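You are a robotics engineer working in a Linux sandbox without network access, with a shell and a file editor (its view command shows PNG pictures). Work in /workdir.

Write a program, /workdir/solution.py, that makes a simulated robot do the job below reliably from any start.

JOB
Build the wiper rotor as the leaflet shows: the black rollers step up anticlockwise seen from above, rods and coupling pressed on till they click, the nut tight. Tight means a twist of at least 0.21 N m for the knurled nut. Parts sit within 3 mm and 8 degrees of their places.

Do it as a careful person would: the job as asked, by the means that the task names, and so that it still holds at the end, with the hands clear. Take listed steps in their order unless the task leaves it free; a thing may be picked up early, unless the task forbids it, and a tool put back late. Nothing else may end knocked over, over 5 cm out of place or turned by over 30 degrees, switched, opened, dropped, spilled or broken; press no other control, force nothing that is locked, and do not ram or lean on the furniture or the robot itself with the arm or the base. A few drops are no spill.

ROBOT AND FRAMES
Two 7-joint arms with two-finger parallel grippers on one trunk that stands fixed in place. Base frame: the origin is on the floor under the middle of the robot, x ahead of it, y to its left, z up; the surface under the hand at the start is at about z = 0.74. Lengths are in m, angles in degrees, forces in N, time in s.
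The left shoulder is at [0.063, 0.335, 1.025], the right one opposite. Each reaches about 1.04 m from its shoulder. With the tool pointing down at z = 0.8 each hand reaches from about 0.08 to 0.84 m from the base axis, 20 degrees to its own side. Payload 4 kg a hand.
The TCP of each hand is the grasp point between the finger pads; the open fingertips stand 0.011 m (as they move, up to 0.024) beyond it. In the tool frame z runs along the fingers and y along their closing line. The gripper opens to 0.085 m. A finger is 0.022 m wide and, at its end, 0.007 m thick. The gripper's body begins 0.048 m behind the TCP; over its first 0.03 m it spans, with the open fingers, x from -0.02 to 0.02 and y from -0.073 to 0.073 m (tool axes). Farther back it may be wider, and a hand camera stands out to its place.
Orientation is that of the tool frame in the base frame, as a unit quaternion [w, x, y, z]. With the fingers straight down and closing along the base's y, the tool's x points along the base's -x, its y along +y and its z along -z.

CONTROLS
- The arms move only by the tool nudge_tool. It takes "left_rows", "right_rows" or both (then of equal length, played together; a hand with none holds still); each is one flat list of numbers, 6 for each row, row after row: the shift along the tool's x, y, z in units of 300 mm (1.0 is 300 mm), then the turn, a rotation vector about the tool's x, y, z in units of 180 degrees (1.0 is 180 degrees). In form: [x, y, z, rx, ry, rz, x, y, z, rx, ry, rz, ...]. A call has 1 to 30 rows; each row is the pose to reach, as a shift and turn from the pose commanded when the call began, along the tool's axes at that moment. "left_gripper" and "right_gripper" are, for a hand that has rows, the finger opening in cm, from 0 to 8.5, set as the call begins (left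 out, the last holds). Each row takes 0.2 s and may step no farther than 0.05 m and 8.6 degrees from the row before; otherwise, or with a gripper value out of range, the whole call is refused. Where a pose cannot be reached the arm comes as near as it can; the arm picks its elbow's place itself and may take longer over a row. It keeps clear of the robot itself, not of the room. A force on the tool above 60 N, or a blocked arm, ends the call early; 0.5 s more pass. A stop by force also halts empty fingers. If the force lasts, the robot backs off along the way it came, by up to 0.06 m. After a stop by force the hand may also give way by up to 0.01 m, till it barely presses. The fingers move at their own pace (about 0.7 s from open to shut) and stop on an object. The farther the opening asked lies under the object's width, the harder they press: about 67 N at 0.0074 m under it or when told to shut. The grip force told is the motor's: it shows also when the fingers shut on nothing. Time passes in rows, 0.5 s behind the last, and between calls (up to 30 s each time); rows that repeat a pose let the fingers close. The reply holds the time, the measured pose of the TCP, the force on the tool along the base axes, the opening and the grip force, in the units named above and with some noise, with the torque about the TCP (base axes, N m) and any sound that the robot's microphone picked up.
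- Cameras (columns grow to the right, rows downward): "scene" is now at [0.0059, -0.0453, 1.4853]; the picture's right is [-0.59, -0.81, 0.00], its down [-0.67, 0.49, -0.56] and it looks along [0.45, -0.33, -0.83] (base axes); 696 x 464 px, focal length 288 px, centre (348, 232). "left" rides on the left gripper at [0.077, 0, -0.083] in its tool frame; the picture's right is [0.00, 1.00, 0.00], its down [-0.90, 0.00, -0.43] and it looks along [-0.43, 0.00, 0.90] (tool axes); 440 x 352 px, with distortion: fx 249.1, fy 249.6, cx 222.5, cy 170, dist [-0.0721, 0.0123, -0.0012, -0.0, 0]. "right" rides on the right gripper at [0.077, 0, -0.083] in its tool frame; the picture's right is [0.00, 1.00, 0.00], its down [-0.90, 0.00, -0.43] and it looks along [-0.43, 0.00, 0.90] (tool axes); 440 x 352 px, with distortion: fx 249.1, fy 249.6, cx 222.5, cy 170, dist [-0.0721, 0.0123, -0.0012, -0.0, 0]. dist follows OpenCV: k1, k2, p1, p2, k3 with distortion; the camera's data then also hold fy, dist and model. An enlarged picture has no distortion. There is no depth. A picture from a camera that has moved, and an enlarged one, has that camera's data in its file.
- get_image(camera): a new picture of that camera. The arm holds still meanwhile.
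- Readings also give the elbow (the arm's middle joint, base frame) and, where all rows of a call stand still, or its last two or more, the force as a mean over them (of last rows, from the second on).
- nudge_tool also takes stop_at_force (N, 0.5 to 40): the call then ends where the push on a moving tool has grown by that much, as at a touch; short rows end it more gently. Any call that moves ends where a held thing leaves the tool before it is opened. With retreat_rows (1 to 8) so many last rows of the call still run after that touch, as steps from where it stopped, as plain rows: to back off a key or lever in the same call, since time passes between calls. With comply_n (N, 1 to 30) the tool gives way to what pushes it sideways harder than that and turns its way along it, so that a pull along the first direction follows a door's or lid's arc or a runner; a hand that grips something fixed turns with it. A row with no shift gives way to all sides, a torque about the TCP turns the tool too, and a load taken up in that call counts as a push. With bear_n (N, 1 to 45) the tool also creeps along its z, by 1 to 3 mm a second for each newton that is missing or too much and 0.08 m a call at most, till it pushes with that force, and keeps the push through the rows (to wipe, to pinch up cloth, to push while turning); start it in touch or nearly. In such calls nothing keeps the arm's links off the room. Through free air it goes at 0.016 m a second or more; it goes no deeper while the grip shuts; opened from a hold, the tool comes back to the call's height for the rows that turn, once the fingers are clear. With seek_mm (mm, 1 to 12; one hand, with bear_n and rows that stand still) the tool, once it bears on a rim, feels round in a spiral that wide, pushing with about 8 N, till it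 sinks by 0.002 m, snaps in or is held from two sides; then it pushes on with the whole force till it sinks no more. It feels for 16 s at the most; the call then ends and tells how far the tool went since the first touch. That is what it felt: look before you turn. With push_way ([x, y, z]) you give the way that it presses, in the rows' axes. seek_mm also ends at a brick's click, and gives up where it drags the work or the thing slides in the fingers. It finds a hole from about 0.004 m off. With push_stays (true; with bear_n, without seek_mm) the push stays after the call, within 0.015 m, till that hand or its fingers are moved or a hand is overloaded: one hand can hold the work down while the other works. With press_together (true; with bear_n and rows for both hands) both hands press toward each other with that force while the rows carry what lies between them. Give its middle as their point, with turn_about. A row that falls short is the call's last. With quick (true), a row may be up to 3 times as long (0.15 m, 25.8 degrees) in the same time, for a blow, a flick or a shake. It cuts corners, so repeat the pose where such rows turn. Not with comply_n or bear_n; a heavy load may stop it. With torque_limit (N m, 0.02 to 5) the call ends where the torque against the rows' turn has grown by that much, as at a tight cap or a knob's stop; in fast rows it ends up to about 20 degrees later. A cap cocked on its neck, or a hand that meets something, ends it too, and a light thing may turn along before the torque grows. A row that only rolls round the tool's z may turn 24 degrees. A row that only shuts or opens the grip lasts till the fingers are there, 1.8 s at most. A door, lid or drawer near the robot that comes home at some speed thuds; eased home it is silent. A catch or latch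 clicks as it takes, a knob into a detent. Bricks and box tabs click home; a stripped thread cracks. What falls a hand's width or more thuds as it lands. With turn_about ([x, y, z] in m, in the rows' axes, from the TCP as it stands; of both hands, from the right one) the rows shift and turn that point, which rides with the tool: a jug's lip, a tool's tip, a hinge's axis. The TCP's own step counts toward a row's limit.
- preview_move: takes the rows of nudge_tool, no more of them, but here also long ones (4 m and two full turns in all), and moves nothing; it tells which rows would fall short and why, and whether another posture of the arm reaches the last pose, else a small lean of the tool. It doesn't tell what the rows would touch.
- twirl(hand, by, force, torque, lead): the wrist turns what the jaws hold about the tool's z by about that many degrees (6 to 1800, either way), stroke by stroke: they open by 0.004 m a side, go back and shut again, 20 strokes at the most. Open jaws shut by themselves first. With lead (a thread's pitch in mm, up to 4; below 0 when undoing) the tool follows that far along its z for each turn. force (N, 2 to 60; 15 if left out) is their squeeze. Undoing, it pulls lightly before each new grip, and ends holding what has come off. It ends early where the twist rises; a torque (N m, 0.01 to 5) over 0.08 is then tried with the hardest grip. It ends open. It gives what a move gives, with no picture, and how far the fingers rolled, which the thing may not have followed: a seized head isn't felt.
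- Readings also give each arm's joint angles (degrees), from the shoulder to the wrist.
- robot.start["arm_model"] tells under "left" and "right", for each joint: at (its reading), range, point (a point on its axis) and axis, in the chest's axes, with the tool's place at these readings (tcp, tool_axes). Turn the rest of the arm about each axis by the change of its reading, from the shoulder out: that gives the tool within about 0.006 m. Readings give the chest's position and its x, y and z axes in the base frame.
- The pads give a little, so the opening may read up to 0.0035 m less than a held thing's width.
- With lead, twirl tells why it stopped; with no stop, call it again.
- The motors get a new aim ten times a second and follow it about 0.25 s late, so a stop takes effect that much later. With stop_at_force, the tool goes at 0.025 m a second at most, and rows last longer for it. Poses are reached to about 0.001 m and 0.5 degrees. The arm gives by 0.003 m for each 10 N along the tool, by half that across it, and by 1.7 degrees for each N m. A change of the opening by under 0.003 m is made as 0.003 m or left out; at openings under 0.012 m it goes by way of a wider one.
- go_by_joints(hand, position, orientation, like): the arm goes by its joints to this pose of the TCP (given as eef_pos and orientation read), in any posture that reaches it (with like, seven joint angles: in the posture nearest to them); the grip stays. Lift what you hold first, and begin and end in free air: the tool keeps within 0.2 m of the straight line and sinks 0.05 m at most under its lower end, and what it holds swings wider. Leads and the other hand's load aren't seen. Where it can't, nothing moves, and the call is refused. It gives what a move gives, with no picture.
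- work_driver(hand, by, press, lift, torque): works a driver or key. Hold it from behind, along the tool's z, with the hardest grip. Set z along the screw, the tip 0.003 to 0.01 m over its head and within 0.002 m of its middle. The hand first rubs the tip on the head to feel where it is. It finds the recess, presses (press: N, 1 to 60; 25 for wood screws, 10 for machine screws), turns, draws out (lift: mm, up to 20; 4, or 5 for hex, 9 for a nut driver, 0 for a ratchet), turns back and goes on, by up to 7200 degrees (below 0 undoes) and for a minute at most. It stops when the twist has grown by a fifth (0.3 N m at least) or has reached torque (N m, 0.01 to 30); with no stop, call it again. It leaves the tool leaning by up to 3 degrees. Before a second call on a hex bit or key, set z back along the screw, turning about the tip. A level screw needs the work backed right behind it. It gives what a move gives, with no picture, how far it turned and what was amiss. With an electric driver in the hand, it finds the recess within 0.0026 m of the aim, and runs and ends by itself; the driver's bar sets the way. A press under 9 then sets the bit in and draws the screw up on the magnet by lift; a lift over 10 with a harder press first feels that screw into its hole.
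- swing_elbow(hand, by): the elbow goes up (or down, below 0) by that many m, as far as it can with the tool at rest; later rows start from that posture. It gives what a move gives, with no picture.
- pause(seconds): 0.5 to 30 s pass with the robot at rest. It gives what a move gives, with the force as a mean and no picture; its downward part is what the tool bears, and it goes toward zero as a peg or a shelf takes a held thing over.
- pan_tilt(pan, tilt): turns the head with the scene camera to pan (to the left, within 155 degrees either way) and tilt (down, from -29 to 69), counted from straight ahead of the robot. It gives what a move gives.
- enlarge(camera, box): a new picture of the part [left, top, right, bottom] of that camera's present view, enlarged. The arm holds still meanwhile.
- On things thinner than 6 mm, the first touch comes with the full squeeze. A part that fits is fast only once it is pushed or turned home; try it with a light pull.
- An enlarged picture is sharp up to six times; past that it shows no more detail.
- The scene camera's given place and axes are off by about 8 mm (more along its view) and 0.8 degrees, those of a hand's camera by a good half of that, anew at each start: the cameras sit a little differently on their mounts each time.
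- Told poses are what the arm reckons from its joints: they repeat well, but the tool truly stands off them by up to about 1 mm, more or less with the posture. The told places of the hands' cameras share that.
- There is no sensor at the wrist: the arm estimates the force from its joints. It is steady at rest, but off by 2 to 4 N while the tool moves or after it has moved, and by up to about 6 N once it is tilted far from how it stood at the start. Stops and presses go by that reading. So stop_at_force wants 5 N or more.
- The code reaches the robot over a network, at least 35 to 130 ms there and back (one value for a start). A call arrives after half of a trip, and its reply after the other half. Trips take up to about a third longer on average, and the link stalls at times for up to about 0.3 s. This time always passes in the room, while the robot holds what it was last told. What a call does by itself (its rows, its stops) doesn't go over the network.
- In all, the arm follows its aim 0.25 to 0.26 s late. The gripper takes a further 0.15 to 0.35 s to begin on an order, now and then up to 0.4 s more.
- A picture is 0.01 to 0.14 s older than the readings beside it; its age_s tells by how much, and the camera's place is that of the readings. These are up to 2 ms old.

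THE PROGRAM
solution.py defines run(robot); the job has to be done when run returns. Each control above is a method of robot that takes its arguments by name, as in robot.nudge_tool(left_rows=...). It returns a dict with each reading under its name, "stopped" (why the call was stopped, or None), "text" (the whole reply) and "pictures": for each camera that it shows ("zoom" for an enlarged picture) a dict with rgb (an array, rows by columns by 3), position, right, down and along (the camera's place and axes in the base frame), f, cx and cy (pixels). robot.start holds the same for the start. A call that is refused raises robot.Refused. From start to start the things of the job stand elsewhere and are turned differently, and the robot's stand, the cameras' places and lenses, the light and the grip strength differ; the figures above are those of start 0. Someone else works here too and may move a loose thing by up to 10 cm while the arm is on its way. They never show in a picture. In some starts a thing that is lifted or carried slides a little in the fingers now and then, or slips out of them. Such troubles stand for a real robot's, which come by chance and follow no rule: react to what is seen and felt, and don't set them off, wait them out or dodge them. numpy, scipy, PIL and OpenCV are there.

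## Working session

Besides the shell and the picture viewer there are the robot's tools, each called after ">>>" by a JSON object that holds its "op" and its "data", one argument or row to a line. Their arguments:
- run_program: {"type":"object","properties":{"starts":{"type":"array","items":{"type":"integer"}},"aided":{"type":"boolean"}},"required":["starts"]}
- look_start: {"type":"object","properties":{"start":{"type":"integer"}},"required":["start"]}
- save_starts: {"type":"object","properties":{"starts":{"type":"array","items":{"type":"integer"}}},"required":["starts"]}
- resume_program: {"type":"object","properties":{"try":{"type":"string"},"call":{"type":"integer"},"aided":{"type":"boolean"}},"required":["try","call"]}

Start 0 reads:
clock: 0.0
left_eef_pos: [0.5433, -0.0035, 1.0601]
left_orientation: [0.0, 0.001, 1.0, 0.0]
left_force: [0.0, 0.0, 0.0]
left_ft_torque: [0.0, 0.0, 0.0]
left_opening: 0.0853
left_grasp_force: 0.0
left_joint angles: [31.5, 40.9, -7.8, 44.7, 5.1, 94.6, 143.0]
left_elbow: [0.2971, 0.1912, 1.3432]
right_eef_pos: [0.4601, -0.3997, 1.0812]
right_orientation: [0.0, 0.0, 1.0, 0.0]
right_force: [0.0, 0.0, 0.0]
right_ft_torque: [0.0, 0.0, 0.0]
right_opening: 0.0853
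right_grasp_force: 0.1
right_joint angles: [33.3, 18.2, 60.2, 86.5, -15.8, 84.5, -152.8]
right_elbow: [0.179, -0.2619, 1.4229]
chest position: [-0.0, -0.0001, 1.0248]
chest axes: [[1.0, 0.0, 0.0], [0.0, 1.0, 0.0], [0.0, 0.0, 1.0]]
head pan, tilt: [-36.2, 56.1]
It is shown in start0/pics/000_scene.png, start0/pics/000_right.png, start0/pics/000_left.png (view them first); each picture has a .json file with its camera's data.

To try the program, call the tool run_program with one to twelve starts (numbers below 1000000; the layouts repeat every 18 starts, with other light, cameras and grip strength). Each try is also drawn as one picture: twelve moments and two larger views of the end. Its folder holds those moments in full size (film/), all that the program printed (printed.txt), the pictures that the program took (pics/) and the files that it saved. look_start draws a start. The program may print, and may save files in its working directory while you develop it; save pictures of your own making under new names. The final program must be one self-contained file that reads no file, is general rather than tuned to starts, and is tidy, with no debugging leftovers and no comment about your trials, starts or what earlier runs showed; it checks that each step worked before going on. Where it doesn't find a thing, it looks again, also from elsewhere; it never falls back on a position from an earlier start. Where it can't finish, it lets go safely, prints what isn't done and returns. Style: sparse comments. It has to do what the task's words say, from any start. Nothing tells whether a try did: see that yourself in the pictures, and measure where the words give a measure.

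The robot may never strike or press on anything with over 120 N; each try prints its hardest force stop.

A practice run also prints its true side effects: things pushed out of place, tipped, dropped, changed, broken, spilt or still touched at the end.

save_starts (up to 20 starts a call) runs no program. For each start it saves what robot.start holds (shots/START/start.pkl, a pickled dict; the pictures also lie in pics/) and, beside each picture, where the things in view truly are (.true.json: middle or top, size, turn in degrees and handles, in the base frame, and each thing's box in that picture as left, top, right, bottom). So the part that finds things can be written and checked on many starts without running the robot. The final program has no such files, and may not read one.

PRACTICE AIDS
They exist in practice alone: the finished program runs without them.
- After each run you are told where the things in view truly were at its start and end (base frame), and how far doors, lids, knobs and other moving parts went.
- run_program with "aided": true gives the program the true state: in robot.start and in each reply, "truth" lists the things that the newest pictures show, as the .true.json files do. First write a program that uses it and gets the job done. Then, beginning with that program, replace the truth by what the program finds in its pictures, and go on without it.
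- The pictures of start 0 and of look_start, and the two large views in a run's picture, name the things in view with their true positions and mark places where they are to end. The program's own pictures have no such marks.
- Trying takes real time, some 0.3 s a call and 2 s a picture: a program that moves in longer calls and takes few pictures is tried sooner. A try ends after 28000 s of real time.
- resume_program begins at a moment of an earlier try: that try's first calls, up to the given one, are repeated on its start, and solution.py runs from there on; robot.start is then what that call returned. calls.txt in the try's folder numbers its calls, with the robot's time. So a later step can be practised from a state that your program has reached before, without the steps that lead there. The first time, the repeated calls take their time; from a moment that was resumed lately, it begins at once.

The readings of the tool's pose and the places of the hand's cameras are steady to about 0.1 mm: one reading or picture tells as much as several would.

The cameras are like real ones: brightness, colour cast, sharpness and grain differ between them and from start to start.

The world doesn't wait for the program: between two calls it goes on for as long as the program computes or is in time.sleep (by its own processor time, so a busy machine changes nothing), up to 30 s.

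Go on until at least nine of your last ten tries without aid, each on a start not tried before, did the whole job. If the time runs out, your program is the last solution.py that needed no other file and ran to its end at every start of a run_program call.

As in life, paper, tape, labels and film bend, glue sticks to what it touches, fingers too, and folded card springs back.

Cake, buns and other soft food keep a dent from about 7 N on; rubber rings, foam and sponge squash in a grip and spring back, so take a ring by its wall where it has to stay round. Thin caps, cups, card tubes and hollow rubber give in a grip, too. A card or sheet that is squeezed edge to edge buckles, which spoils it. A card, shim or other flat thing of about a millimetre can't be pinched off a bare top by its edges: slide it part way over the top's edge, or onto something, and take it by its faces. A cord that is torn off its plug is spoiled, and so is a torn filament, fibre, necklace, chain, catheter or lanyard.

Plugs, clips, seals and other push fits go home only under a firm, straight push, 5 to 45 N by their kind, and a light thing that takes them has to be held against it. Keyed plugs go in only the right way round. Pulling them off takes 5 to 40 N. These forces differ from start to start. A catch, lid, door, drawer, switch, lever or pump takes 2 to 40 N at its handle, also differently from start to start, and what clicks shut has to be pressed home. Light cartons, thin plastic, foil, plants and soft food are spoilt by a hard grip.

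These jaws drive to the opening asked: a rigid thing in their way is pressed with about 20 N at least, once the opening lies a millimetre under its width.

```bash
cd /workdir; ls -laR . | head -50; for f in start0/pics/*.json; do echo $f; cat $f; echo; done; nproc; free -g; python3 -V
```

```text
.:
total 16
drwxr-xr-x  4 agent agent 4096 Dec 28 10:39 .
drwxr-xr-x 22 root  root  4096 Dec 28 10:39 ..
drwxr-xr-x  2 agent agent 4096 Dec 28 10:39 pics
drwxr-xr-x  3 agent agent 4096 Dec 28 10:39 start0

./pics:
total 8
drwxr-xr-x 2 agent agent 4096 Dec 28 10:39 .
drwxr-xr-x 4 agent agent 4096 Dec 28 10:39 ..

./start0:
total 12
drwxr-xr-x 3 agent agent 4096 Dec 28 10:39 .
drwxr-xr-x 4 agent agent 4096 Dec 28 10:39 ..
drwxr-xr-x 2 agent agent 4096 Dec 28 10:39 pics

./start0/pics:
total 972
drwxr-xr-x 2 agent agent   4096 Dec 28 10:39 .
drwxr-xr-x 3 agent agent   4096 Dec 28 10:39 ..
-rw-r--r-- 1 agent agent    273 Jan  1  1970 000_left.json
-rw-r--r-- 1 agent agent 237010 Jan  1  1970 000_left.png
-rw-r--r-- 1 agent agent    274 Jan  1  1970 000_right.json
-rw-r--r-- 1 agent agent 228994 Jan  1  1970 000_right.png
-rw-r--r-- 1 agent agent    198 Jan  1  1970 000_scene.json
-rw-r--r-- 1 agent agent 507174 Jan  1  1970 000_scene.png
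start0/pics/000_left.json
{"position": [0.4655, -0.0032, 1.1434], "right": [0.0008, 1.0, 0.0005], "down": [0.9027, -0.0009, 0.4303], "along": [0.4303, 0.0001, -0.9027], "f": 249.1, "cx": 222.5, "cy": 170.0, "fy": 249.6, "dist": [-0.0721, 0.0123, -0.0012, -0.0, 0], "model": "radial", "age_s": 0.097}
start0/pics/000_right.json
{"position": [0.3843, -0.3993, 1.1639], "right": [0.0009, 1.0, 0.0003], "down": [0.9032, -0.0008, 0.4292], "along": [0.4292, -0.0002, -0.9032], "f": 249.1, "cx": 222.5, "cy": 170.0, "fy": 249.6, "dist": [-0.0721, 0.0123, -0.0012, -0.0, 0], "model": "radial", "age_s": 0.119}
start0/pics/000_scene.json
{"position": [0.0059, -0.0453, 1.4853], "right": [-0.5901, -0.8073, 0.0], "down": [-0.6703, 0.4899, -0.5573], "along": [0.45, -0.3289, -0.8303], "f": 288.0, "cx": 348.0, "cy": 232.0, "age_s": 0.108}
2
               total        used        free      shared  buff/cache   available
Mem:               3           0           3           0           0           3
Swap:              0           0           0
Python 3.13.15
```

View /workdir/start0/pics/000_scene.png

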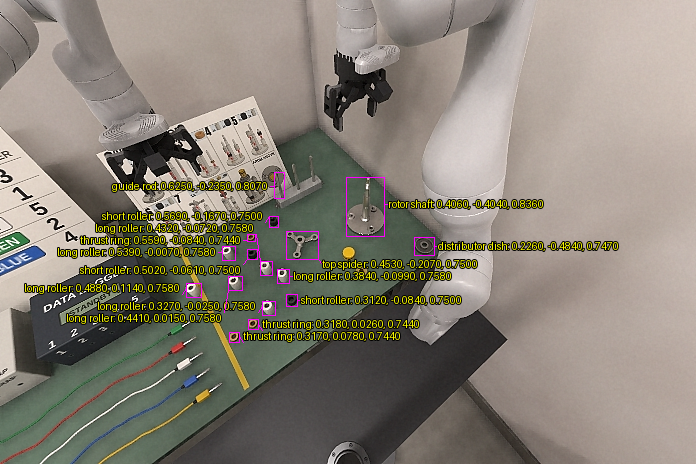

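View /workdir/start0/pics/000_right.png

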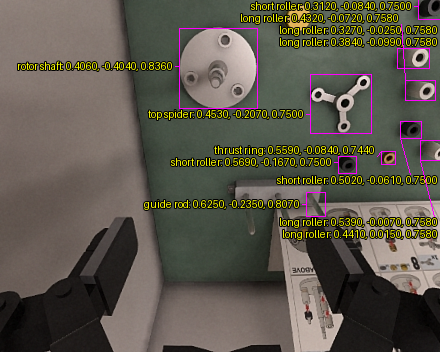

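View /workdir/start0/pics/000_left.png

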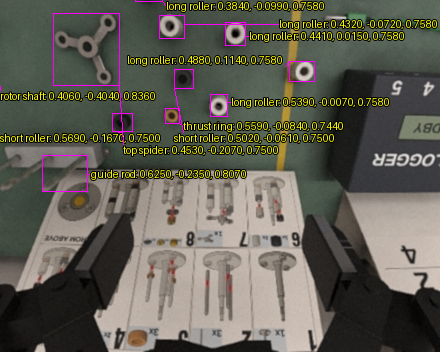

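>>> {"op": "save_starts", "data": {
  "starts": [0,1,2,3,4,5,6,7,8,9,10,11,12,13,14,15,16,17]
}}

```text
shots/0: start.pkl, pics/000_scene.true.json, pics/000_right.true.json, pics/000_left.true.json
shots/1: start.pkl, pics/000_scene.true.json, pics/000_right.true.json, pics/000_left.true.json
shots/2: start.pkl, pics/000_scene.true.json, pics/000_right.true.json, pics/000_left.true.json
shots/3: start.pkl, pics/000_scene.true.json, pics/000_right.true.json, pics/000_left.true.json
shots/4: start.pkl, pics/000_scene.true.json, pics/000_right.true.json, pics/000_left.true.json
shots/5: start.pkl, pics/000_scene.true.json, pics/000_right.true.json, pics/000_left.true.json
shots/6: start.pkl, pics/000_scene.true.json, pics/000_right.true.json, pics/000_left.true.json
shots/7: start.pkl, pics/000_scene.true.json, pics/000_right.true.json, pics/000_left.true.json
shots/8: start.pkl, pics/000_scene.true.json, pics/000_right.true.json, pics/000_left.true.json
shots/9: start.pkl, pics/000_scene.true.json, pics/000_right.true.json, pics/000_left.true.json
shots/10: start.pkl, pics/000_scene.true.json, pics/000_right.true.json, pics/000_left.true.json
shots/11: start.pkl, pics/000_scene.true.json, pics/000_right.true.json, pics/000_left.true.json
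shots/12: start.pkl, pics/000_scene.true.json, pics/000_right.true.json, pics/000_left.true.json
shots/13: start.pkl, pics/000_scene.true.json, pics/000_right.true.json, pics/000_left.true.json
shots/14: start.pkl, pics/000_scene.true.json, pics/000_right.true.json, pics/000_left.true.json
shots/15: start.pkl, pics/000_scene.true.json, pics/000_right.true.json, pics/000_left.true.json
shots/16: start.pkl, pics/000_scene.true.json, pics/000_right.true.json, pics/000_left.true.json
shots/17: start.pkl, pics/000_scene.true.json, pics/000_right.true.json, pics/000_left.true.json
```

```bash
cd /workdir; ls -la shots/0 shots/0/pics; cat shots/0/pics/000_scene.true.json; python3 -c "
import pickle
s=pickle.load(open('shots/0/start.pkl','rb'))
for k,v in s.items():
    if k!='pictures': print(k, repr(v))
print({k:{kk:(vv if kk!='rgb' else vv.shape) for kk,vv in v.items()} for k,v in s['pictures'].items()})
"; pip list 2>/dev/null
```

```text
shots/0:
total 1872
drwxr-xr-x  3 agent agent    4096 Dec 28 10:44 .
drwxr-xr-x 20 agent agent    4096 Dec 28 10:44 ..
drwxr-xr-x  2 agent agent    4096 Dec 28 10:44 pics
-rw-r--r--  1 agent agent 1903044 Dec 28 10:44 start.pkl

shots/0/pics:
total 968
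drwxr-xr-x 2 agent agent   4096 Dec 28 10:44 .
drwxr-xr-x 3 agent agent   4096 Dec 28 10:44 ..
-rw-r--r-- 1 agent agent    273 Jan  1  1970 000_left.json
-rw-r--r-- 1 agent agent 225557 Jan  1  1970 000_left.png
-rw-r--r-- 1 agent agent   2621 Jan  1  1970 000_left.true.json
-rw-r--r-- 1 agent agent    274 Jan  1  1970 000_right.json
-rw-r--r-- 1 agent agent 217892 Jan  1  1970 000_right.png
-rw-r--r-- 1 agent agent   2659 Jan  1  1970 000_right.true.json
-rw-r--r-- 1 agent agent    198 Jan  1  1970 000_scene.json
-rw-r--r-- 1 agent agent 503993 Jan  1  1970 000_scene.png
-rw-r--r-- 1 agent agent   2785 Jan  1  1970 000_scene.true.json
{"time_s": 0.0, "things": [{"name": "rotor shaft", "centre": [0.406, -0.404, 0.836], "size": [0.12, 0.12, 0.192], "yaw": -105.0, "tilt": 0, "foot_top_z": [0.74, 0.932], "box": [346, 177, 384, 236]}, {"name": "thrust ring", "centre": [0.559, -0.084, 0.744], "size": [0.022, 0.022, 0.009], "yaw": -110.0, "tilt": 0, "foot_top_z": [0.74, 0.749], "box": [247, 234, 255, 241]}, {"name": "short roller", "centre": [0.312, -0.084, 0.75], "size": [0.026, 0.026, 0.02], "yaw": -69.0, "tilt": 0, "foot_top_z": [0.74, 0.76], "box": [286, 294, 297, 306]}, {"name": "long roller", "centre": [0.327, -0.025, 0.758], "size": [0.026, 0.026, 0.036], "yaw": -45.0, "tilt": 0, "foot_top_z": [0.74, 0.776], "box": [262, 301, 275, 315]}, {"name": "long roller", "centre": [0.488, 0.114, 0.758], "size": [0.026, 0.026, 0.036], "yaw": 20.0, "tilt": 0, "foot_top_z": [0.74, 0.776], "box": [186, 283, 201, 297]}, {"name": "thrust ring", "centre": [0.317, 0.078, 0.744], "size": [0.022, 0.022, 0.009], "yaw": -102.0, "tilt": 0, "foot_top_z": [0.74, 0.749], "box": [229, 332, 239, 342]}, {"name": "long roller", "centre": [0.384, -0.099, 0.758], "size": [0.026, 0.026, 0.036], "yaw":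 -113.0, "tilt": 0, "foot_top_z": [0.74, 0.776], "box": [277, 269, 289, 283]}, {"name": "short roller", "centre": [0.502, -0.061, 0.75], "size": [0.026, 0.026, 0.02], "yaw": -170.0, "tilt": 0, "foot_top_z": [0.74, 0.76], "box": [247, 249, 257, 259]}, {"name": "long roller", "centre": [0.539, -0.007, 0.758], "size": [0.026, 0.026, 0.036], "yaw": -177.0, "tilt": 0, "foot_top_z": [0.74, 0.776], "box": [222, 246, 235, 260]}, {"name": "thrust ring", "centre": [0.318, 0.026, 0.744], "size": [0.022, 0.022, 0.009], "yaw": 33.0, "tilt": 0, "foot_top_z": [0.74, 0.749], "box": [248, 319, 258, 329]}, {"name": "long roller", "centre": [0.441, 0.015, 0.758], "size": [0.026, 0.026, 0.036], "yaw": -103.0, "tilt": 0, "foot_top_z": [0.74, 0.776], "box": [228, 276, 242, 290]}, {"name": "long roller", "centre": [0.432, -0.072, 0.758], "size": [0.026, 0.026, 0.036], "yaw": 176.0, "tilt": 0, "foot_top_z": [0.74, 0.776], "box": [260, 261, 272, 275]}, {"name": "short roller", "centre": [0.569, -0.167, 0.75], "size": [0.026, 0.026, 0.02], "yaw": -55.0, "tilt": 0, "foot_top_z": [0.74, 0.76], "box": [269, 216, 278, 227]}, {"name": "top spider", "centre": [0.453, -0.207, 0.75], "size": [0.098, 0.088, 0.02], "yaw": -14.0, "tilt": 0, "foot_top_z": [0.74, 0.76], "box": [286, 231, 318, 259]}, {"name": "distributor dish", "centre": [0.226, -0.484, 0.747], "size": [0.054, 0.054, 0.014], "yaw": -95.0, "tilt": 0, "foot_top_z": [0.74, 0.754], "box": [414, 237, 434, 255]}, {"name": "guide rod", "centre": [0.625, -0.235, 0.807], "size": [0.01, 0.01, 0.135], "yaw": -90.0, "tilt": 0, "foot_top_z": [0.74, 0.875], "box": [274, 172, 284, 198]}]}stopped None
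text 'clock: 0.0\nleft_eef_pos: [0.5433, -0.0035, 1.0601]\nleft_orientation: [0.0, 0.001, 1.0, 0.0]\nleft_force: [0.0, 0.0, 0.0]\nleft_ft_torque: [0.0, 0.0, 0.0]\nleft_opening: 0.0853\nleft_grasp_force: 0.0\nleft_joint angles: [31.5, 40.9, -7.8, 44.7, 5.1, 94.6, 143.0]\nleft_elbow: [0.2971, 0.1912, 1.3432]\nright_eef_pos: [0.4601, -0.3997, 1.0812]\nright_orientation: [0.0, 0.0, 1.0, 0.0]\nright_force: [0.0, 0.0, 0.0]\nright_ft_torque: [0.0, 0.0, 0.0]\nright_opening: 0.0853\nright_grasp_force: 0.1\nright_joint angles: [33.3, 18.2, 60.2, 86.5, -15.8, 84.5, -152.8]\nright_elbow: [0.179, -0.2619, 1.4229]\nchest position: [-0.0, -0.0001, 1.0248]\nchest axes: [[1.0, 0.0, 0.0], [0.0, 1.0, 0.0], [0.0, 0.0, 1.0]]\nhead pan, tilt: [-36.2, 56.1]'
clock 0.0
left_eef_pos [0.5433, -0.0035, 1.0601]
left_orientation [0.0, 0.001, 1.0, 0.0]
left_force [0.0, 0.0, 0.0]
left_ft_torque [0.0, 0.0, 0.0]
left_opening 0.0853
left_grasp_force 0.0
left_joint angles [31.5, 40.9, -7.8, 44.7, 5.1, 94.6, 143.0]
left_elbow [0.2971, 0.1912, 1.3432]
right_eef_pos [0.4601, -0.3997, 1.0812]
right_orientation [0.0, 0.0, 1.0, 0.0]
right_force [0.0, 0.0, 0.0]
right_ft_torque [0.0, 0.0, 0.0]
right_opening 0.0853
right_grasp_force 0.1
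right_joint angles [33.3, 18.2, 60.2, 86.5, -15.8, 84.5, -152.8]
right_elbow [0.179, -0.2619, 1.4229]
chest position [-0.0, -0.0001, 1.0248]
chest axes [[1.0, 0.0, 0.0], [0.0, 1.0, 0.0], [0.0, 0.0, 1.0]]
head pan, tilt [-36.2, 56.1]
arm_model {'left': {'at': [31.55, 40.91, -7.85, 44.65, 5.15, 94.65, 142.98], 'range': [[-175.0, 175.0], [-126.0, 126.0], [-175.0, 175.0], [2.0, 145.0], [-175.0, 175.0], [-117.0, 117.0], [-175.0, 175.0]], 'point': [[0.06, 0.33, -0.1284], [0.0628, 0.3346, 0.0], [0.1836, 0.2679, 0.159], [0.2971, 0.1908, 0.3185], [0.459, 0.0605, 0.3361], [0.5431, -0.0033, 0.3448], [0.5431, -0.0035, 0.1773]], 'axis': [[0.0, 0.0, -1.0], [0.5232, 0.8522, 0.0], [0.5581, -0.3427, 0.7557], [0.6063, 0.7902, -0.0894], [0.7952, -0.6009, 0.0816], [0.6029, 0.7978, 0.0], [0.0005, -0.0004, -1.0]], 'slides': [False, False, False, False, False, False, False], 'tcp': [0.5432, -0.0035, 0.0353], 'tool_axes': [[-1.0, 0.001, -0.0005], [0.001, 1.0, -0.0004], [0.0005, -0.0004, -1.0]]}, 'right': {'at': [33.29, 18.22, 60.22, 86.49, -15.78, 84.46, -152.84], 'range': [[-175.0, 175.0], [-126.0, 126.0], [-175.0, 175.0], [2.0, 145.0], [-175.0, 175.0], [-117.0, 117.0], [-175.0, 175.0]], 'point': [[0.06, -0.33, -0.1284], [0.063, -0.3345, 0.0], [0.1214, -0.3037, 0.1998], [0.1791, -0.2621, 0.3979], [0.3662, -0.3514, 0.376], [0.4601, -0.3995, 0.3657], [0.4601, -0.3994, 0.1983]], 'axis': [[0.0, 0.0, 1.0], [-0.5489, 0.8359, 0.0], [-0.2614, -0.1717, -0.9498], [0.4165, 0.8677, -0.2714], [-0.8851, 0.4551, 0.0968], [0.4572, 0.8894, -0.0008], [0.0006, 0.0006, 1.0]], 'slides': [False, False, False, False, False, False, False], 'tcp': [0.46, -0.3995, 0.0562], 'tool_axes': [[-1.0, 0.0008, 0.0006], [0.0008, 1.0, -0.0006], [-0.0006, -0.0006, -1.0]]}}
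{'scene': {'position': array([ 0.0059, -0.0453,  1.4853]), 'right': array([-0.5901, -0.8073,  0.    ]), 'down': array([-0.6703,  0.4899, -0.5573]), 'along': array([ 0.45  , -0.3289, -0.8303]), 'f': 288.0, 'cx': 348.0, 'cy': 232.0, 'age_s': 0.108, 'rgb': (464, 696, 3)}, 'right': {'position': array([ 0.3843, -0.3993,  1.1639]), 'right': array([9.e-04, 1.e+00, 3.e-04]), 'down': array([ 9.032e-01, -8.000e-04,  4.292e-01]), 'along': array([ 4.292e-01, -2.000e-04, -9.032e-01]), 'f': 249.1, 'cx': 222.5, 'cy': 170.0, 'fy': 249.6, 'dist': array([-0.0721,  0.0123, -0.0012, -0.    ,  0.    ]), 'model': 'radial', 'age_s': 0.119, 'rgb': (352, 440, 3)}, 'left': {'position': array([ 0.4655, -0.0032,  1.1434]), 'right': array([8.e-04, 1.e+00, 5.e-04]), 'down': array([ 9.027e-01, -9.000e-04,  4.303e-01]), 'along': array([ 4.303e-01,  1.000e-04, -9.027e-01]), 'f': 249.1, 'cx': 222.5, 'cy': 170.0, 'fy': 249.6, 'dist': array([-0.0721,  0.0123, -0.0012, -0.    ,  0.    ]), 'model': 'radial', 'age_s': 0.097, 'rgb': (352, 440, 3)}}
```

```bash
cd /workdir; python3 -c "
import numpy, scipy, cv2, PIL; print(numpy.__version__, scipy.__version__, cv2.__version__, PIL.__version__)
try:
    import matplotlib; print('mpl')
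except Exception as e: print(e)
"
python3 - <<'E'
import json,pickle,numpy as np,cv2
ims=[]
for s in range(18):
    st=pickle.load(open(f'shots/{s}/start.pkl','rb'))
    print(s,st['left_eef_pos'],st['right_eef_pos'],st['head pan, tilt'],st['chest position'],st['pictures']['scene']['position'],st['pictures']['scene']['f'],st['pictures']['left']['f'],st['pictures']['right']['f'])
    th={}
    for c in ['scene','left','right']:
        for t in json.load(open(f'shots/{s}/pics/000_{c}.true.json'))['things']:
            th[(t['name'],tuple(t['centre']))]=t
    from collections import defaultdict
    d=defaultdict(list)
    for (n,c),t in th.items(): d[n].append((c[0],c[1],)+((t['yaw'],) if n in('rotor shaft',) else ()))
    for n in sorted(d): print('   ',n,d[n])
    ims.append(st['pictures']['scene']['rgb'])
for k in range(3):
    m=np.vstack([np.hstack(ims[k*6+2*i:k*6+2*i+2]) for i in range(3)])
    cv2.imwrite(f'pics/m{k}.png',m[...,::-1])
E
```

```text
2.3.5 1.16.1 4.12.0 12.3.0
No module named 'matplotlib'
0 [0.5433, -0.0035, 1.0601] [0.4601, -0.3997, 1.0812] [-36.2, 56.1] [-0.0, -0.0001, 1.0248] [ 0.0059 -0.0453  1.4853] 288.0 249.1 249.1
    distributor dish [(0.226, -0.484)]
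    guide rod [(0.625, -0.235)]
    long roller [(0.327, -0.025), (0.488, 0.114), (0.384, -0.099), (0.539, -0.007), (0.441, 0.015), (0.432, -0.072)]
    rotor shaft [(0.406, -0.404, -105.0)]
    short roller [(0.312, -0.084), (0.502, -0.061), (0.569, -0.167)]
    thrust ring [(0.559, -0.084), (0.317, 0.078), (0.318, 0.026)]
    top spider [(0.453, -0.207)]
1 [0.445, 0.1156, 1.0834] [0.4607, -0.2876, 1.0881] [-19.7, 56.7] [0.0, -0.0001, 1.0249] [ 0.0156 -0.0257  1.4845] 339.1 249.1 249.1
    distributor dish [(0.43, -0.474)]
    guide rod [(0.775, -0.235)]
    long roller [(0.523, -0.034), (0.524, 0.023), (0.613, -0.064), (0.465, -0.075), (0.406, -0.13), (0.525, -0.112)]
    rotor shaft [(0.733, -0.136, -170.0)]
    short roller [(0.473, -0.126), (0.613, -0.147), (0.655, 0.074)]
    thrust ring [(0.374, 0.112), (0.555, -0.175), (0.355, -0.019)]
    top spider [(0.48, -0.328)]
2 [0.5431, 0.0038, 1.0831] [0.3362, -0.3138, 1.0738] [-18.3, 56.7] [-0.0, 0.0, 1.0246] [ 0.0162 -0.0238  1.4845] 300.1 249.1 249.1
    distributor dish [(0.558, -0.223)]
    guide rod [(0.675, -0.185)]
    long roller [(0.547, 0.068), (0.299, -0.385), (0.277, 0.014), (0.279, -0.054), (0.348, 0.159), (0.296, -0.208)]
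    rotor shaft [(0.565, -0.095, 12.0)]
    short roller [(0.495, 0.098), (0.375, 0.084), (0.378, -0.372)]
    thrust ring [(0.391, -0.033), (0.641, 0.018), (0.311, 0.077)]
    top spider [(0.401, -0.13)]
3 [0.3738, 0.0415, 1.059] [0.5077, -0.3688, 1.0507] [-9.4, 51.4] [0.0001, -0.0001, 1.0246] [ 0.0252 -0.0135  1.4919] 264.7 249.1 249.1
    distributor dish [(0.442, -0.13)]
    guide rod [(0.725, -0.185)]
    long roller [(0.673, -0.004), (0.583, 0.146), (0.586, -0.144), (0.615, 0.016), (0.533, 0.102), (0.518, -0.049)]
    rotor shaft [(0.485, -0.266, 154.0)]
    short roller [(0.476, 0.09), (0.642, -0.075), (0.716, -0.136)]
    thrust ring [(0.54, -0.122), (0.588, -0.08), (0.514, 0.003)]
    top spider [(0.57, -0.437)]
4 [0.4551, 0.0659, 1.0792] [0.5034, -0.4003, 1.0946] [-32.3, 59.4] [-0.0001, 0.0, 1.0248] [ 0.0055 -0.0389  1.481 ] 352.1 249.1 249.1
    distributor dish [(0.407, -0.371)]
    guide rod [(0.725, -0.235)]
    long roller [(0.432, 0.013), (0.557, 0.045), (0.721, 0.006), (0.519, -0.008), (0.638, -0.023), (0.341, 0.002)]
    rotor shaft [(0.557, -0.215, 82.0)]
    short roller [(0.652, -0.089), (0.579, -0.016), (0.608, 0.069)]
    thrust ring [(0.71, -0.047), (0.424, -0.087), (0.657, 0.045)]
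    top spider [(0.38, -0.266)]
5 [0.4537, 0.0753, 1.0571] [0.4369, -0.3232, 1.0821] [-11.9, 60.5] [-0.0002, 0.0001, 1.0251] [ 0.0137 -0.0147  1.4796] 272.4 249.1 249.1
    distributor dish [(0.496, -0.271)]
    guide rod [(0.625, -0.185)]
    long roller [(0.472, 0.114), (0.437, 0.006), (0.325, -0.008), (0.319, 0.155), (0.355, -0.1), (0.204, 0.08)]
    rotor shaft [(0.48, -0.132, -88.0)]
    short roller [(0.456, 0.198), (0.275, 0.04), (0.592, -0.062)]
    thrust ring [(0.619, -0.134), (0.303, -0.116), (0.33, 0.05)]
    top spider [(0.436, -0.39)]
6 [0.4519, 0.0849, 1.0848] [0.4779, -0.2606, 1.0192] [-18.4, 56.0] [-0.0003, -0.0001, 1.0248] [ 0.017  -0.0243  1.4855] 288.9 249.1 249.1
    distributor dish [(0.407, -0.393)]
    guide rod [(0.725, -0.185)]
    long roller [(0.387, -0.116), (0.439, -0.15), (0.665, 0.056), (0.336, 0.135), (0.705, -0.067), (0.612, -0.153)]
    rotor shaft [(0.526, -0.009, 68.0)]
    short roller [(0.339, -0.279), (0.64, -0.063), (0.531, -0.256)]
    thrust ring [(0.559, -0.154), (0.72, 0.061), (0.347, 0.072)]
    top spider [(0.578, -0.409)]
7 [0.3756, 0.023, 1.0522] [0.4308, -0.3317, 1.0955] [-12.2, 57.6] [-0.0002, -0.0, 1.0248] [ 0.0172 -0.0158  1.4833] 284.8 249.1 249.1
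    distributor dish [(0.491, -0.166)]
    guide rod [(0.675, -0.185)]
    long roller [(0.406, 0.049), (0.587, -0.261), (0.552, 0.047), (0.428, -0.078), (0.626, 0.07), (0.501, 0.05)]
    rotor shaft [(0.54, -0.05, 90.0)]
    short roller [(0.301, -0.154), (0.251, 0.06), (0.543, -0.365)]
    thrust ring [(0.625, -0.156), (0.361, 0.108), (0.654, -0.02)]
    top spider [(0.292, -0.022)]
8 [0.4449, 0.1142, 1.0926] [0.4954, -0.3846, 1.0015] [-5.3, 52.4] [0.0, 0.0, 1.0247] [ 0.0248 -0.0074  1.4904] 274.2 249.1 249.1
    distributor dish [(0.496, -0.13)]
    guide rod [(0.775, -0.185)]
    long roller [(0.726, 0.09), (0.393, -0.387), (0.783, -0.063), (0.674, 0.158), (0.476, 0.0), (0.664, -0.014)]
    rotor shaft [(0.682, -0.119, 175.0)]
    short roller [(0.467, 0.087), (0.375, -0.155), (0.573, -0.119)]
    thrust ring [(0.588, 0.126), (0.514, 0.08), (0.474, 0.14)]
    top spider [(0.479, -0.291)]
9 [0.5421, 0.0351, 1.0882] [0.5171, -0.3543, 1.0096] [-14.0, 55.1] [0.0, -0.0, 1.0247] [ 0.0197 -0.0189  1.4867] 287.6 249.1 249.1
    distributor dish [(0.452, -0.466)]
    guide rod [(0.675, -0.285)]
    long roller [(0.513, 0.023), (0.352, -0.095), (0.305, -0.174), (0.477, -0.157), (0.311, 0.049), (0.578, 0.076)]
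    rotor shaft [(0.606, -0.13, 164.0)]
    short roller [(0.414, -0.277), (0.607, 0.0), (0.408, 0.014)]
    thrust ring [(0.477, -0.037), (0.631, -0.31), (0.429, -0.123)]
    top spider [(0.315, -0.305)]
10 [0.44, 0.1321, 1.0678] [0.4613, -0.3868, 1.0953] [-11.2, 55.6] [-0.0001, -0.0001, 1.0247] [ 0.0199 -0.0151  1.486 ] 315.3 249.1 249.1
    distributor dish [(0.655, -0.319)]
    guide rod [(0.725, -0.185)]
    long roller [(0.595, 0.175), (0.363, -0.175), (0.548, 0.064), (0.386, -0.055), (0.357, -0.227), (0.487, -0.204)]
    rotor shaft [(0.571, -0.098, -81.0)]
    short roller [(0.317, 0.127), (0.337, 0.044), (0.495, 0.044)]
    thrust ring [(0.724, -0.054), (0.61, 0.117), (0.519, 0.112)]
    top spider [(0.496, -0.306)]
11 [0.541, 0.0524, 1.0848] [0.488, -0.3927, 1.0499] [-19.9, 58.9] [-0.0001, 0.0001, 1.025] [ 0.0129 -0.0249  1.4817] 266.2 249.1 249.1
    distributor dish [(0.272, -0.411)]
    guide rod [(0.625, -0.185)]
    long roller [(0.393, -0.075), (0.382, 0.006), (0.321, -0.148), (0.522, -0.014), (0.443, 0.036), (0.332, -0.036)]
    rotor shaft [(0.516, -0.183, 161.0)]
    short roller [(0.212, -0.048), (0.284, 0.044), (0.392, -0.149)]
    thrust ring [(0.513, 0.057), (0.594, -0.05), (0.269, -0.224)]
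    top spider [(0.407, -0.433)]
12 [0.375, 0.0288, 1.0289] [0.458, -0.4284, 1.0231] [-39.0, 55.7] [-0.0, -0.0001, 1.0249] [ 0.0041 -0.0487  1.4859] 355.6 249.1 249.1
    distributor dish [(0.625, -0.466)]
    guide rod [(0.675, -0.285)]
    long roller [(0.377, -0.222), (0.361, -0.057), (0.434, -0.213), (0.563, 0.019), (0.284, -0.164), (0.467, -0.31)]
    rotor shaft [(0.55, -0.142, 89.0)]
    short roller [(0.52, -0.289), (0.317, -0.115), (0.294, -0.262)]
    thrust ring [(0.364, 0.008), (0.664, -0.114), (0.565, -0.355)]
    top spider [(0.387, -0.514)]
13 [0.5291, 0.1265, 1.0143] [0.4374, -0.3232, 1.0458] [-15.2, 53.3] [0.0001, 0.0, 1.0249] [ 0.0213 -0.021   1.4892] 270.6 249.1 249.1
    distributor dish [(0.403, -0.484)]
    guide rod [(0.725, -0.285)]
    long roller [(0.743, 0.039), (0.514, -0.03), (0.621, -0.032), (0.391, -0.024), (0.629, -0.086), (0.392, -0.156)]
    rotor shaft [(0.517, -0.153, -105.0)]
    short roller [(0.384, -0.105), (0.529, 0.03), (0.679, -0.142)]
    thrust ring [(0.632, -0.177), (0.553, -0.312), (0.348, -0.241)]
    top spider [(0.438, -0.307)]
14 [0.4564, 0.0545, 1.0083] [0.4533, -0.2994, 1.0957] [-12.5, 58.0] [0.0, 0.0, 1.0249] [ 0.0167 -0.016   1.4828] 282.2 249.1 249.1
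    distributor dish [(0.478, -0.355)]
    guide rod [(0.625, -0.185)]
    long roller [(0.292, 0.059), (0.448, -0.244), (0.287, -0.001), (0.378, 0.063), (0.278, -0.06), (0.547, -0.067)]
    rotor shaft [(0.4, -0.057, -97.0)]
    short roller [(0.595, 0.106), (0.348, 0.144), (0.622, -0.098)]
    thrust ring [(0.537, -0.124), (0.508, 0.02), (0.495, 0.128)]
    top spider [(0.271, -0.299)]
15 [0.541, -0.0507, 1.0663] [0.3013, -0.3474, 1.0637] [-18.1, 57.5] [0.0001, -0.0, 1.0248] [ 0.0153 -0.0233  1.4834] 263.3 249.1 249.1
    distributor dish [(0.603, -0.346)]
    guide rod [(0.675, -0.235)]
    long roller [(0.536, 0.103), (0.57, -0.068), (0.685, -0.041), (0.272, 0.065), (0.669, -0.09), (0.6, -0.257)]
    rotor shaft [(0.338, -0.35, -37.0)]
    short roller [(0.433, 0.031), (0.308, -0.036), (0.538, -0.26)]
    thrust ring [(0.354, 0.018), (0.486, 0.011), (0.613, -0.12)]
    top spider [(0.422, -0.141)]
16 [0.5431, -0.0081, 1.0737] [0.4698, -0.4157, 1.0952] [-18.7, 51.5] [0.0, -0.0, 1.0249] [ 0.0218 -0.0263  1.4918] 321.2 249.1 249.1
    distributor dish [(0.537, -0.276)]
    guide rod [(0.775, -0.185)]
    long roller [(0.398, -0.127), (0.62, -0.232), (0.59, 0.018), (0.469, -0.211), (0.646, 0.051), (0.745, -0.037)]
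    rotor shaft [(0.594, -0.1, 83.0)]
    short roller [(0.469, -0.12), (0.457, -0.054), (0.475, -0.307)]
    thrust ring [(0.446, 0.067), (0.695, -0.16), (0.724, 0.051)]
    top spider [(0.746, -0.401)]
17 [0.4527, 0.0832, 1.0987] [0.4584, -0.3574, 1.0584] [-11.8, 54.3] [0.0001, -0.0002, 1.0248] [ 0.0213 -0.0161  1.4878] 354.4 249.1 249.1
    distributor dish [(0.379, -0.396)]
    guide rod [(0.725, -0.235)]
    long roller [(0.431, 0.001), (0.371, 0.069), (0.43, 0.111), (0.569, -0.026), (0.42, -0.146), (0.581, 0.036)]
    rotor shaft [(0.532, -0.142, -88.0)]
    short roller [(0.369, 0.008), (0.671, -0.266), (0.49, -0.309)]
    thrust ring [(0.386, -0.091), (0.612, -0.01), (0.525, -0.046)]
    top spider [(0.363, -0.254)]
```

View /workdir/pics/m0.png

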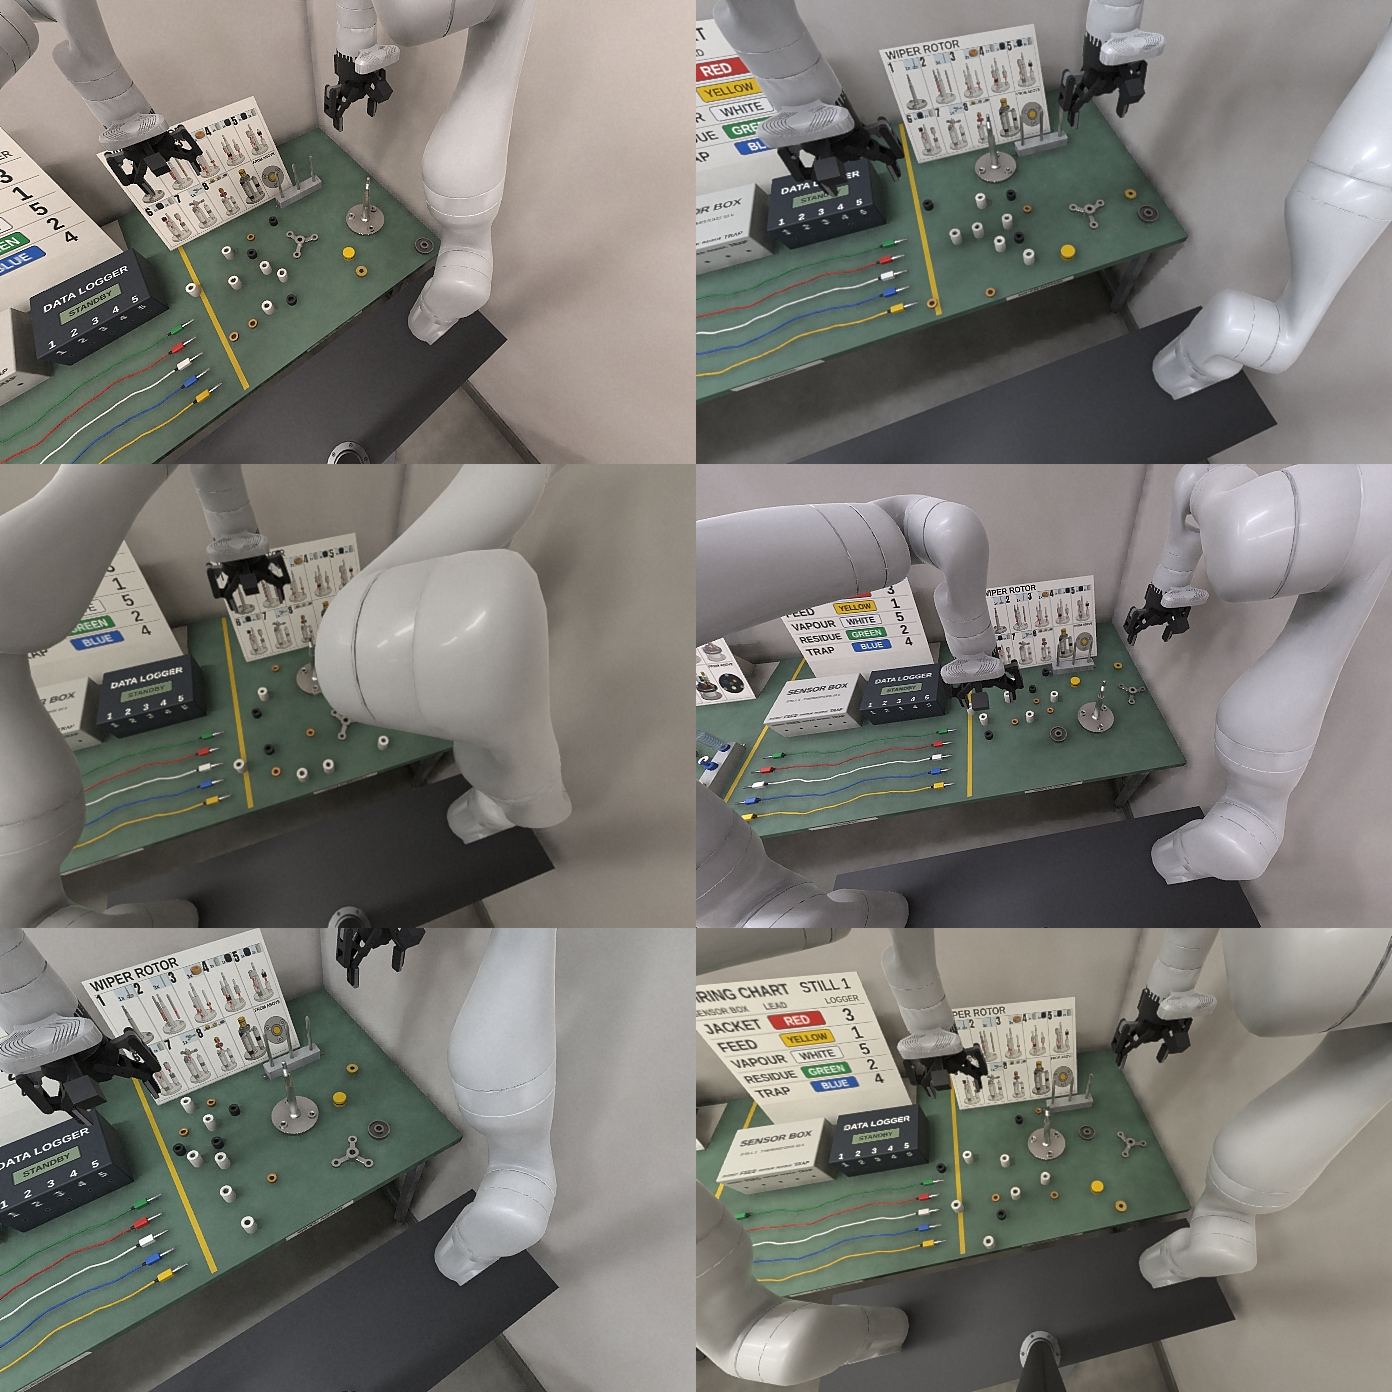

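View /workdir/pics/m1.png

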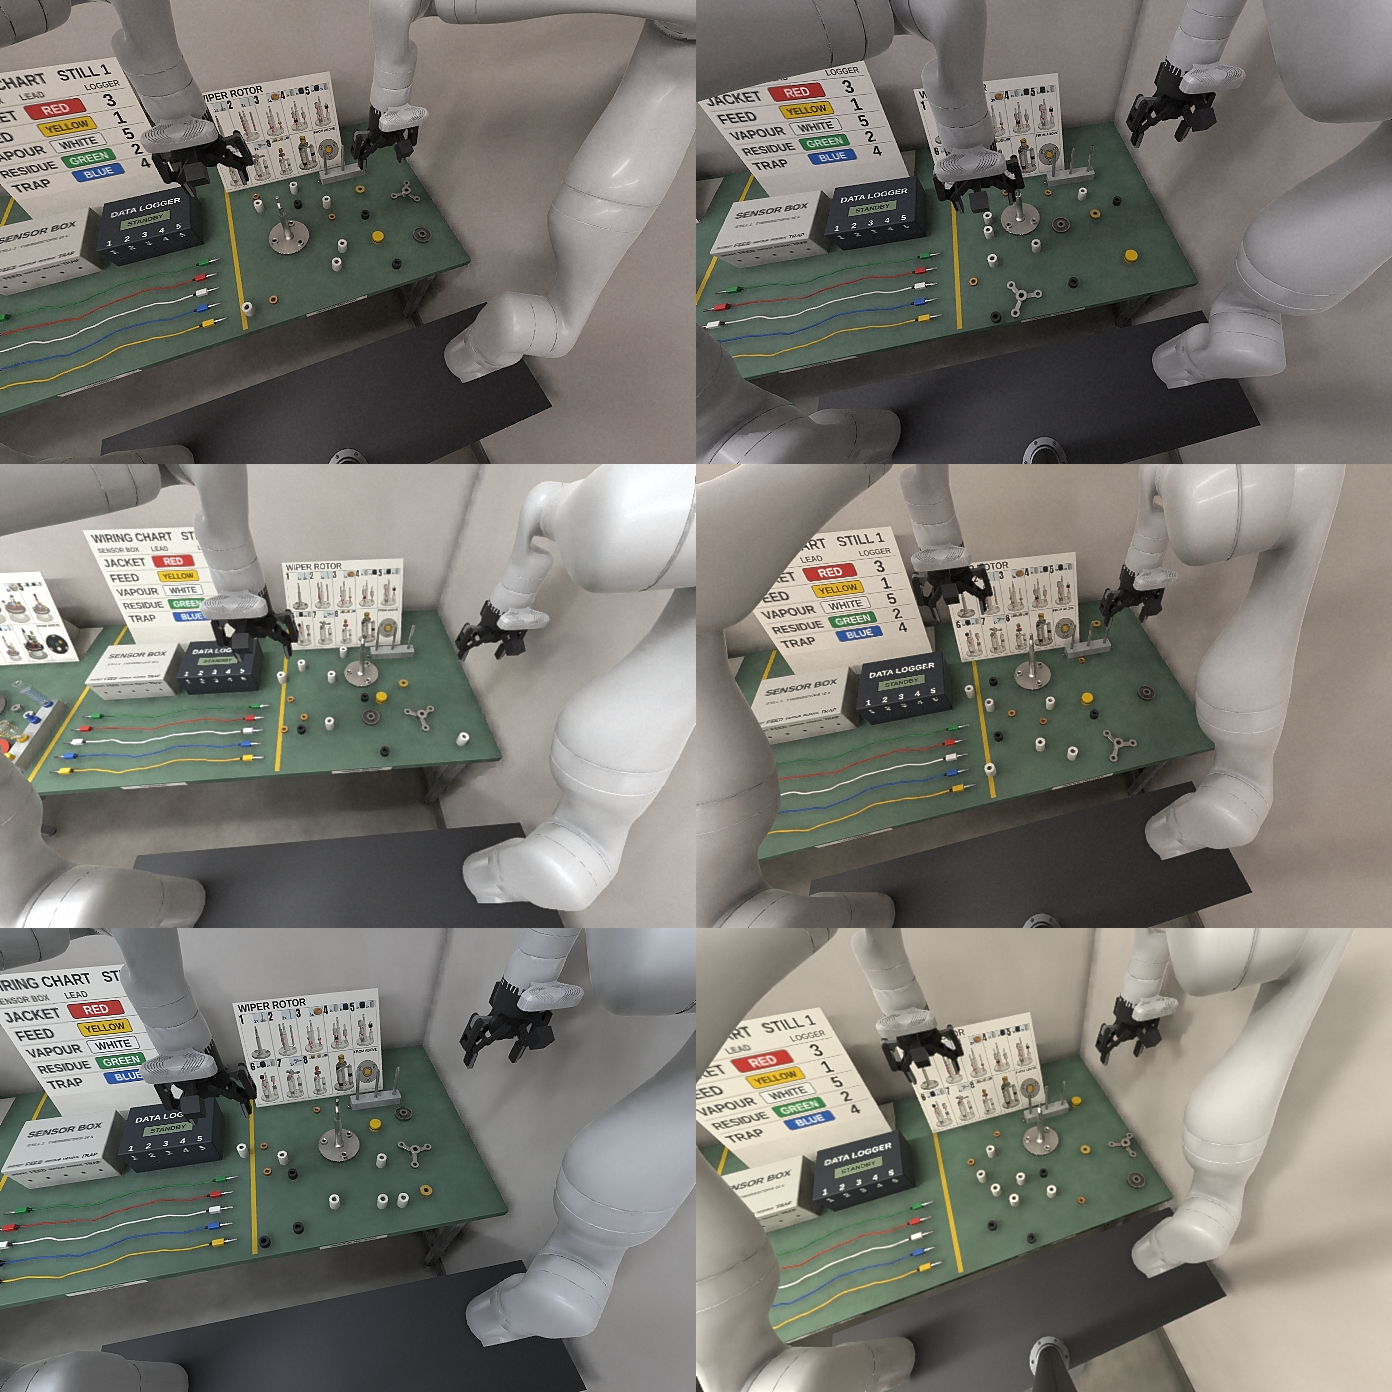

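View /workdir/pics/m2.png

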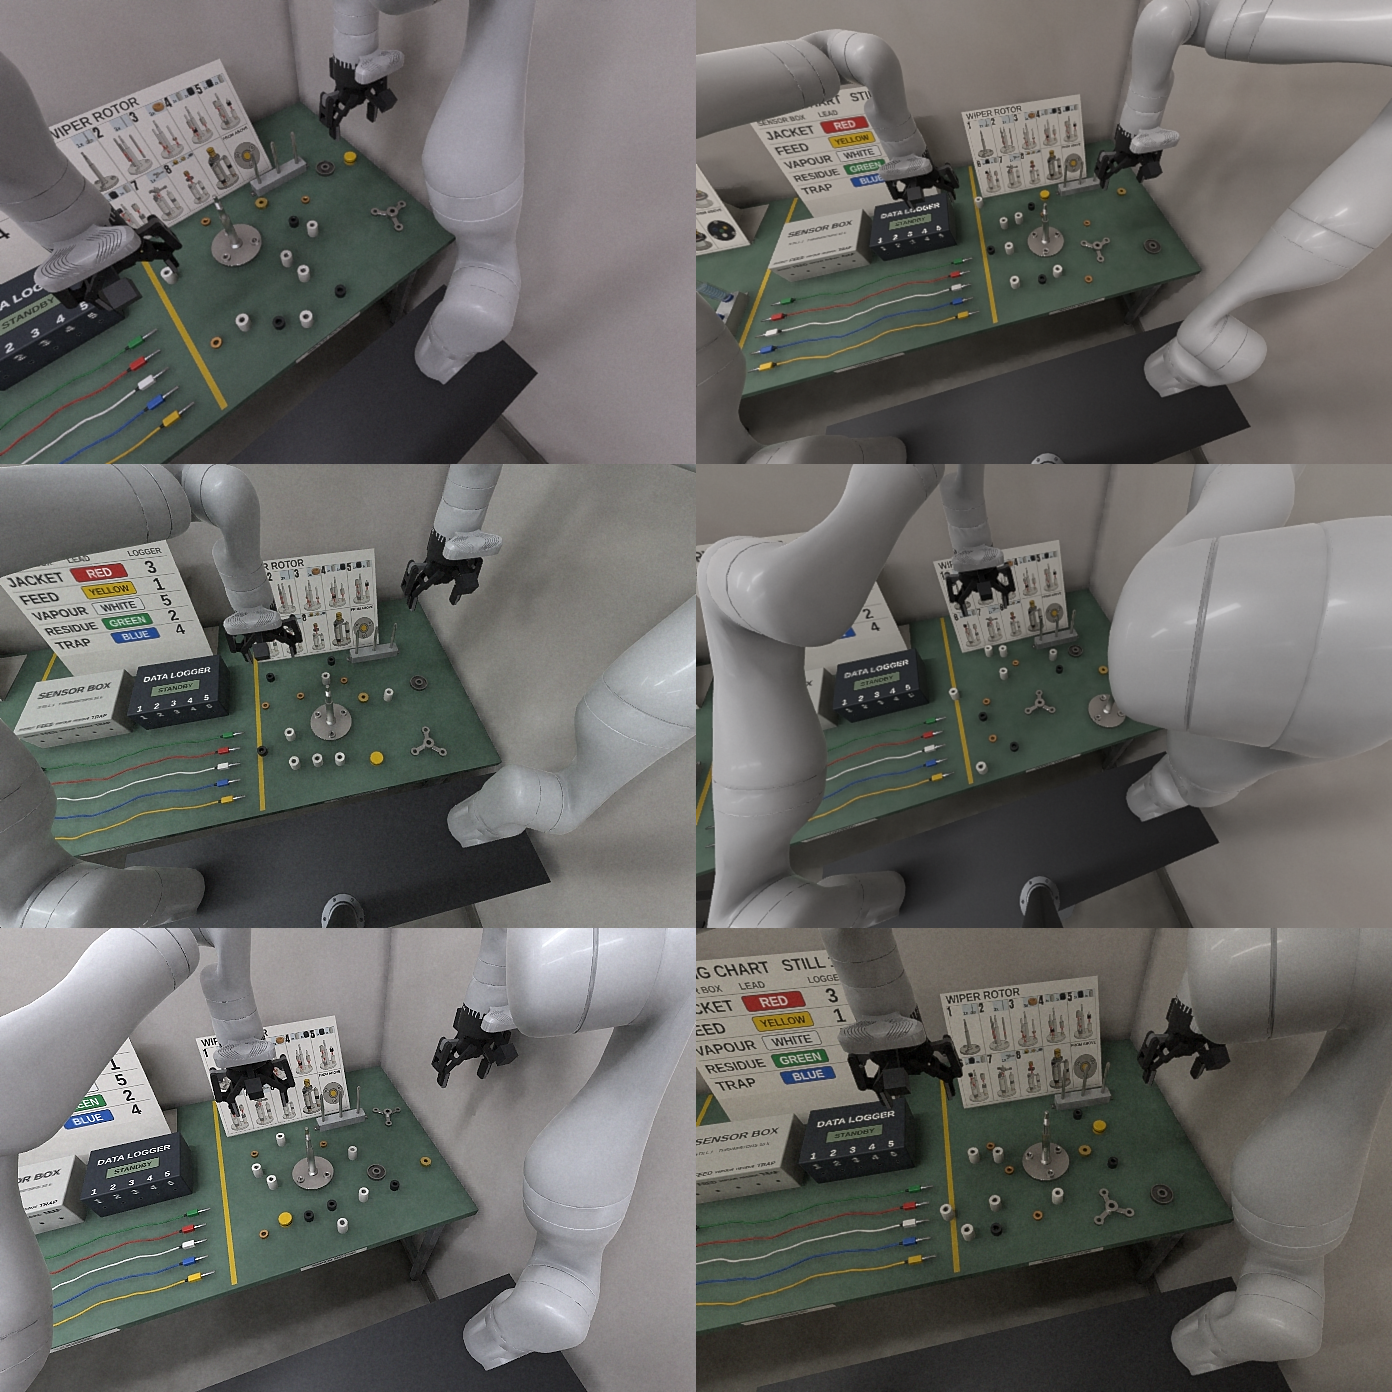

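```bash
cd /workdir; cat > solution.py <<'E'
def run(robot):
    print(robot.start.get('truth'))
    r=robot.enlarge(camera='scene', box=[175,15,365,170])
    print(r['text'])
    print({k:(v if k!='rgb' else v.shape) for k,v in r['pictures']['zoom'].items()})
    for box in ([185,45,285,112],[265,30,365,97],[200,98,300,165],[265,85,365,152],[250,110,366,190],[370,180,480,240],[215,180,400,300]):
        r=robot.enlarge(camera='scene', box=box)
        print({k:(v if k!='rgb' else v.shape) for k,v in r['pictures']['zoom'].items()})
E
```

```text
(no output)
```

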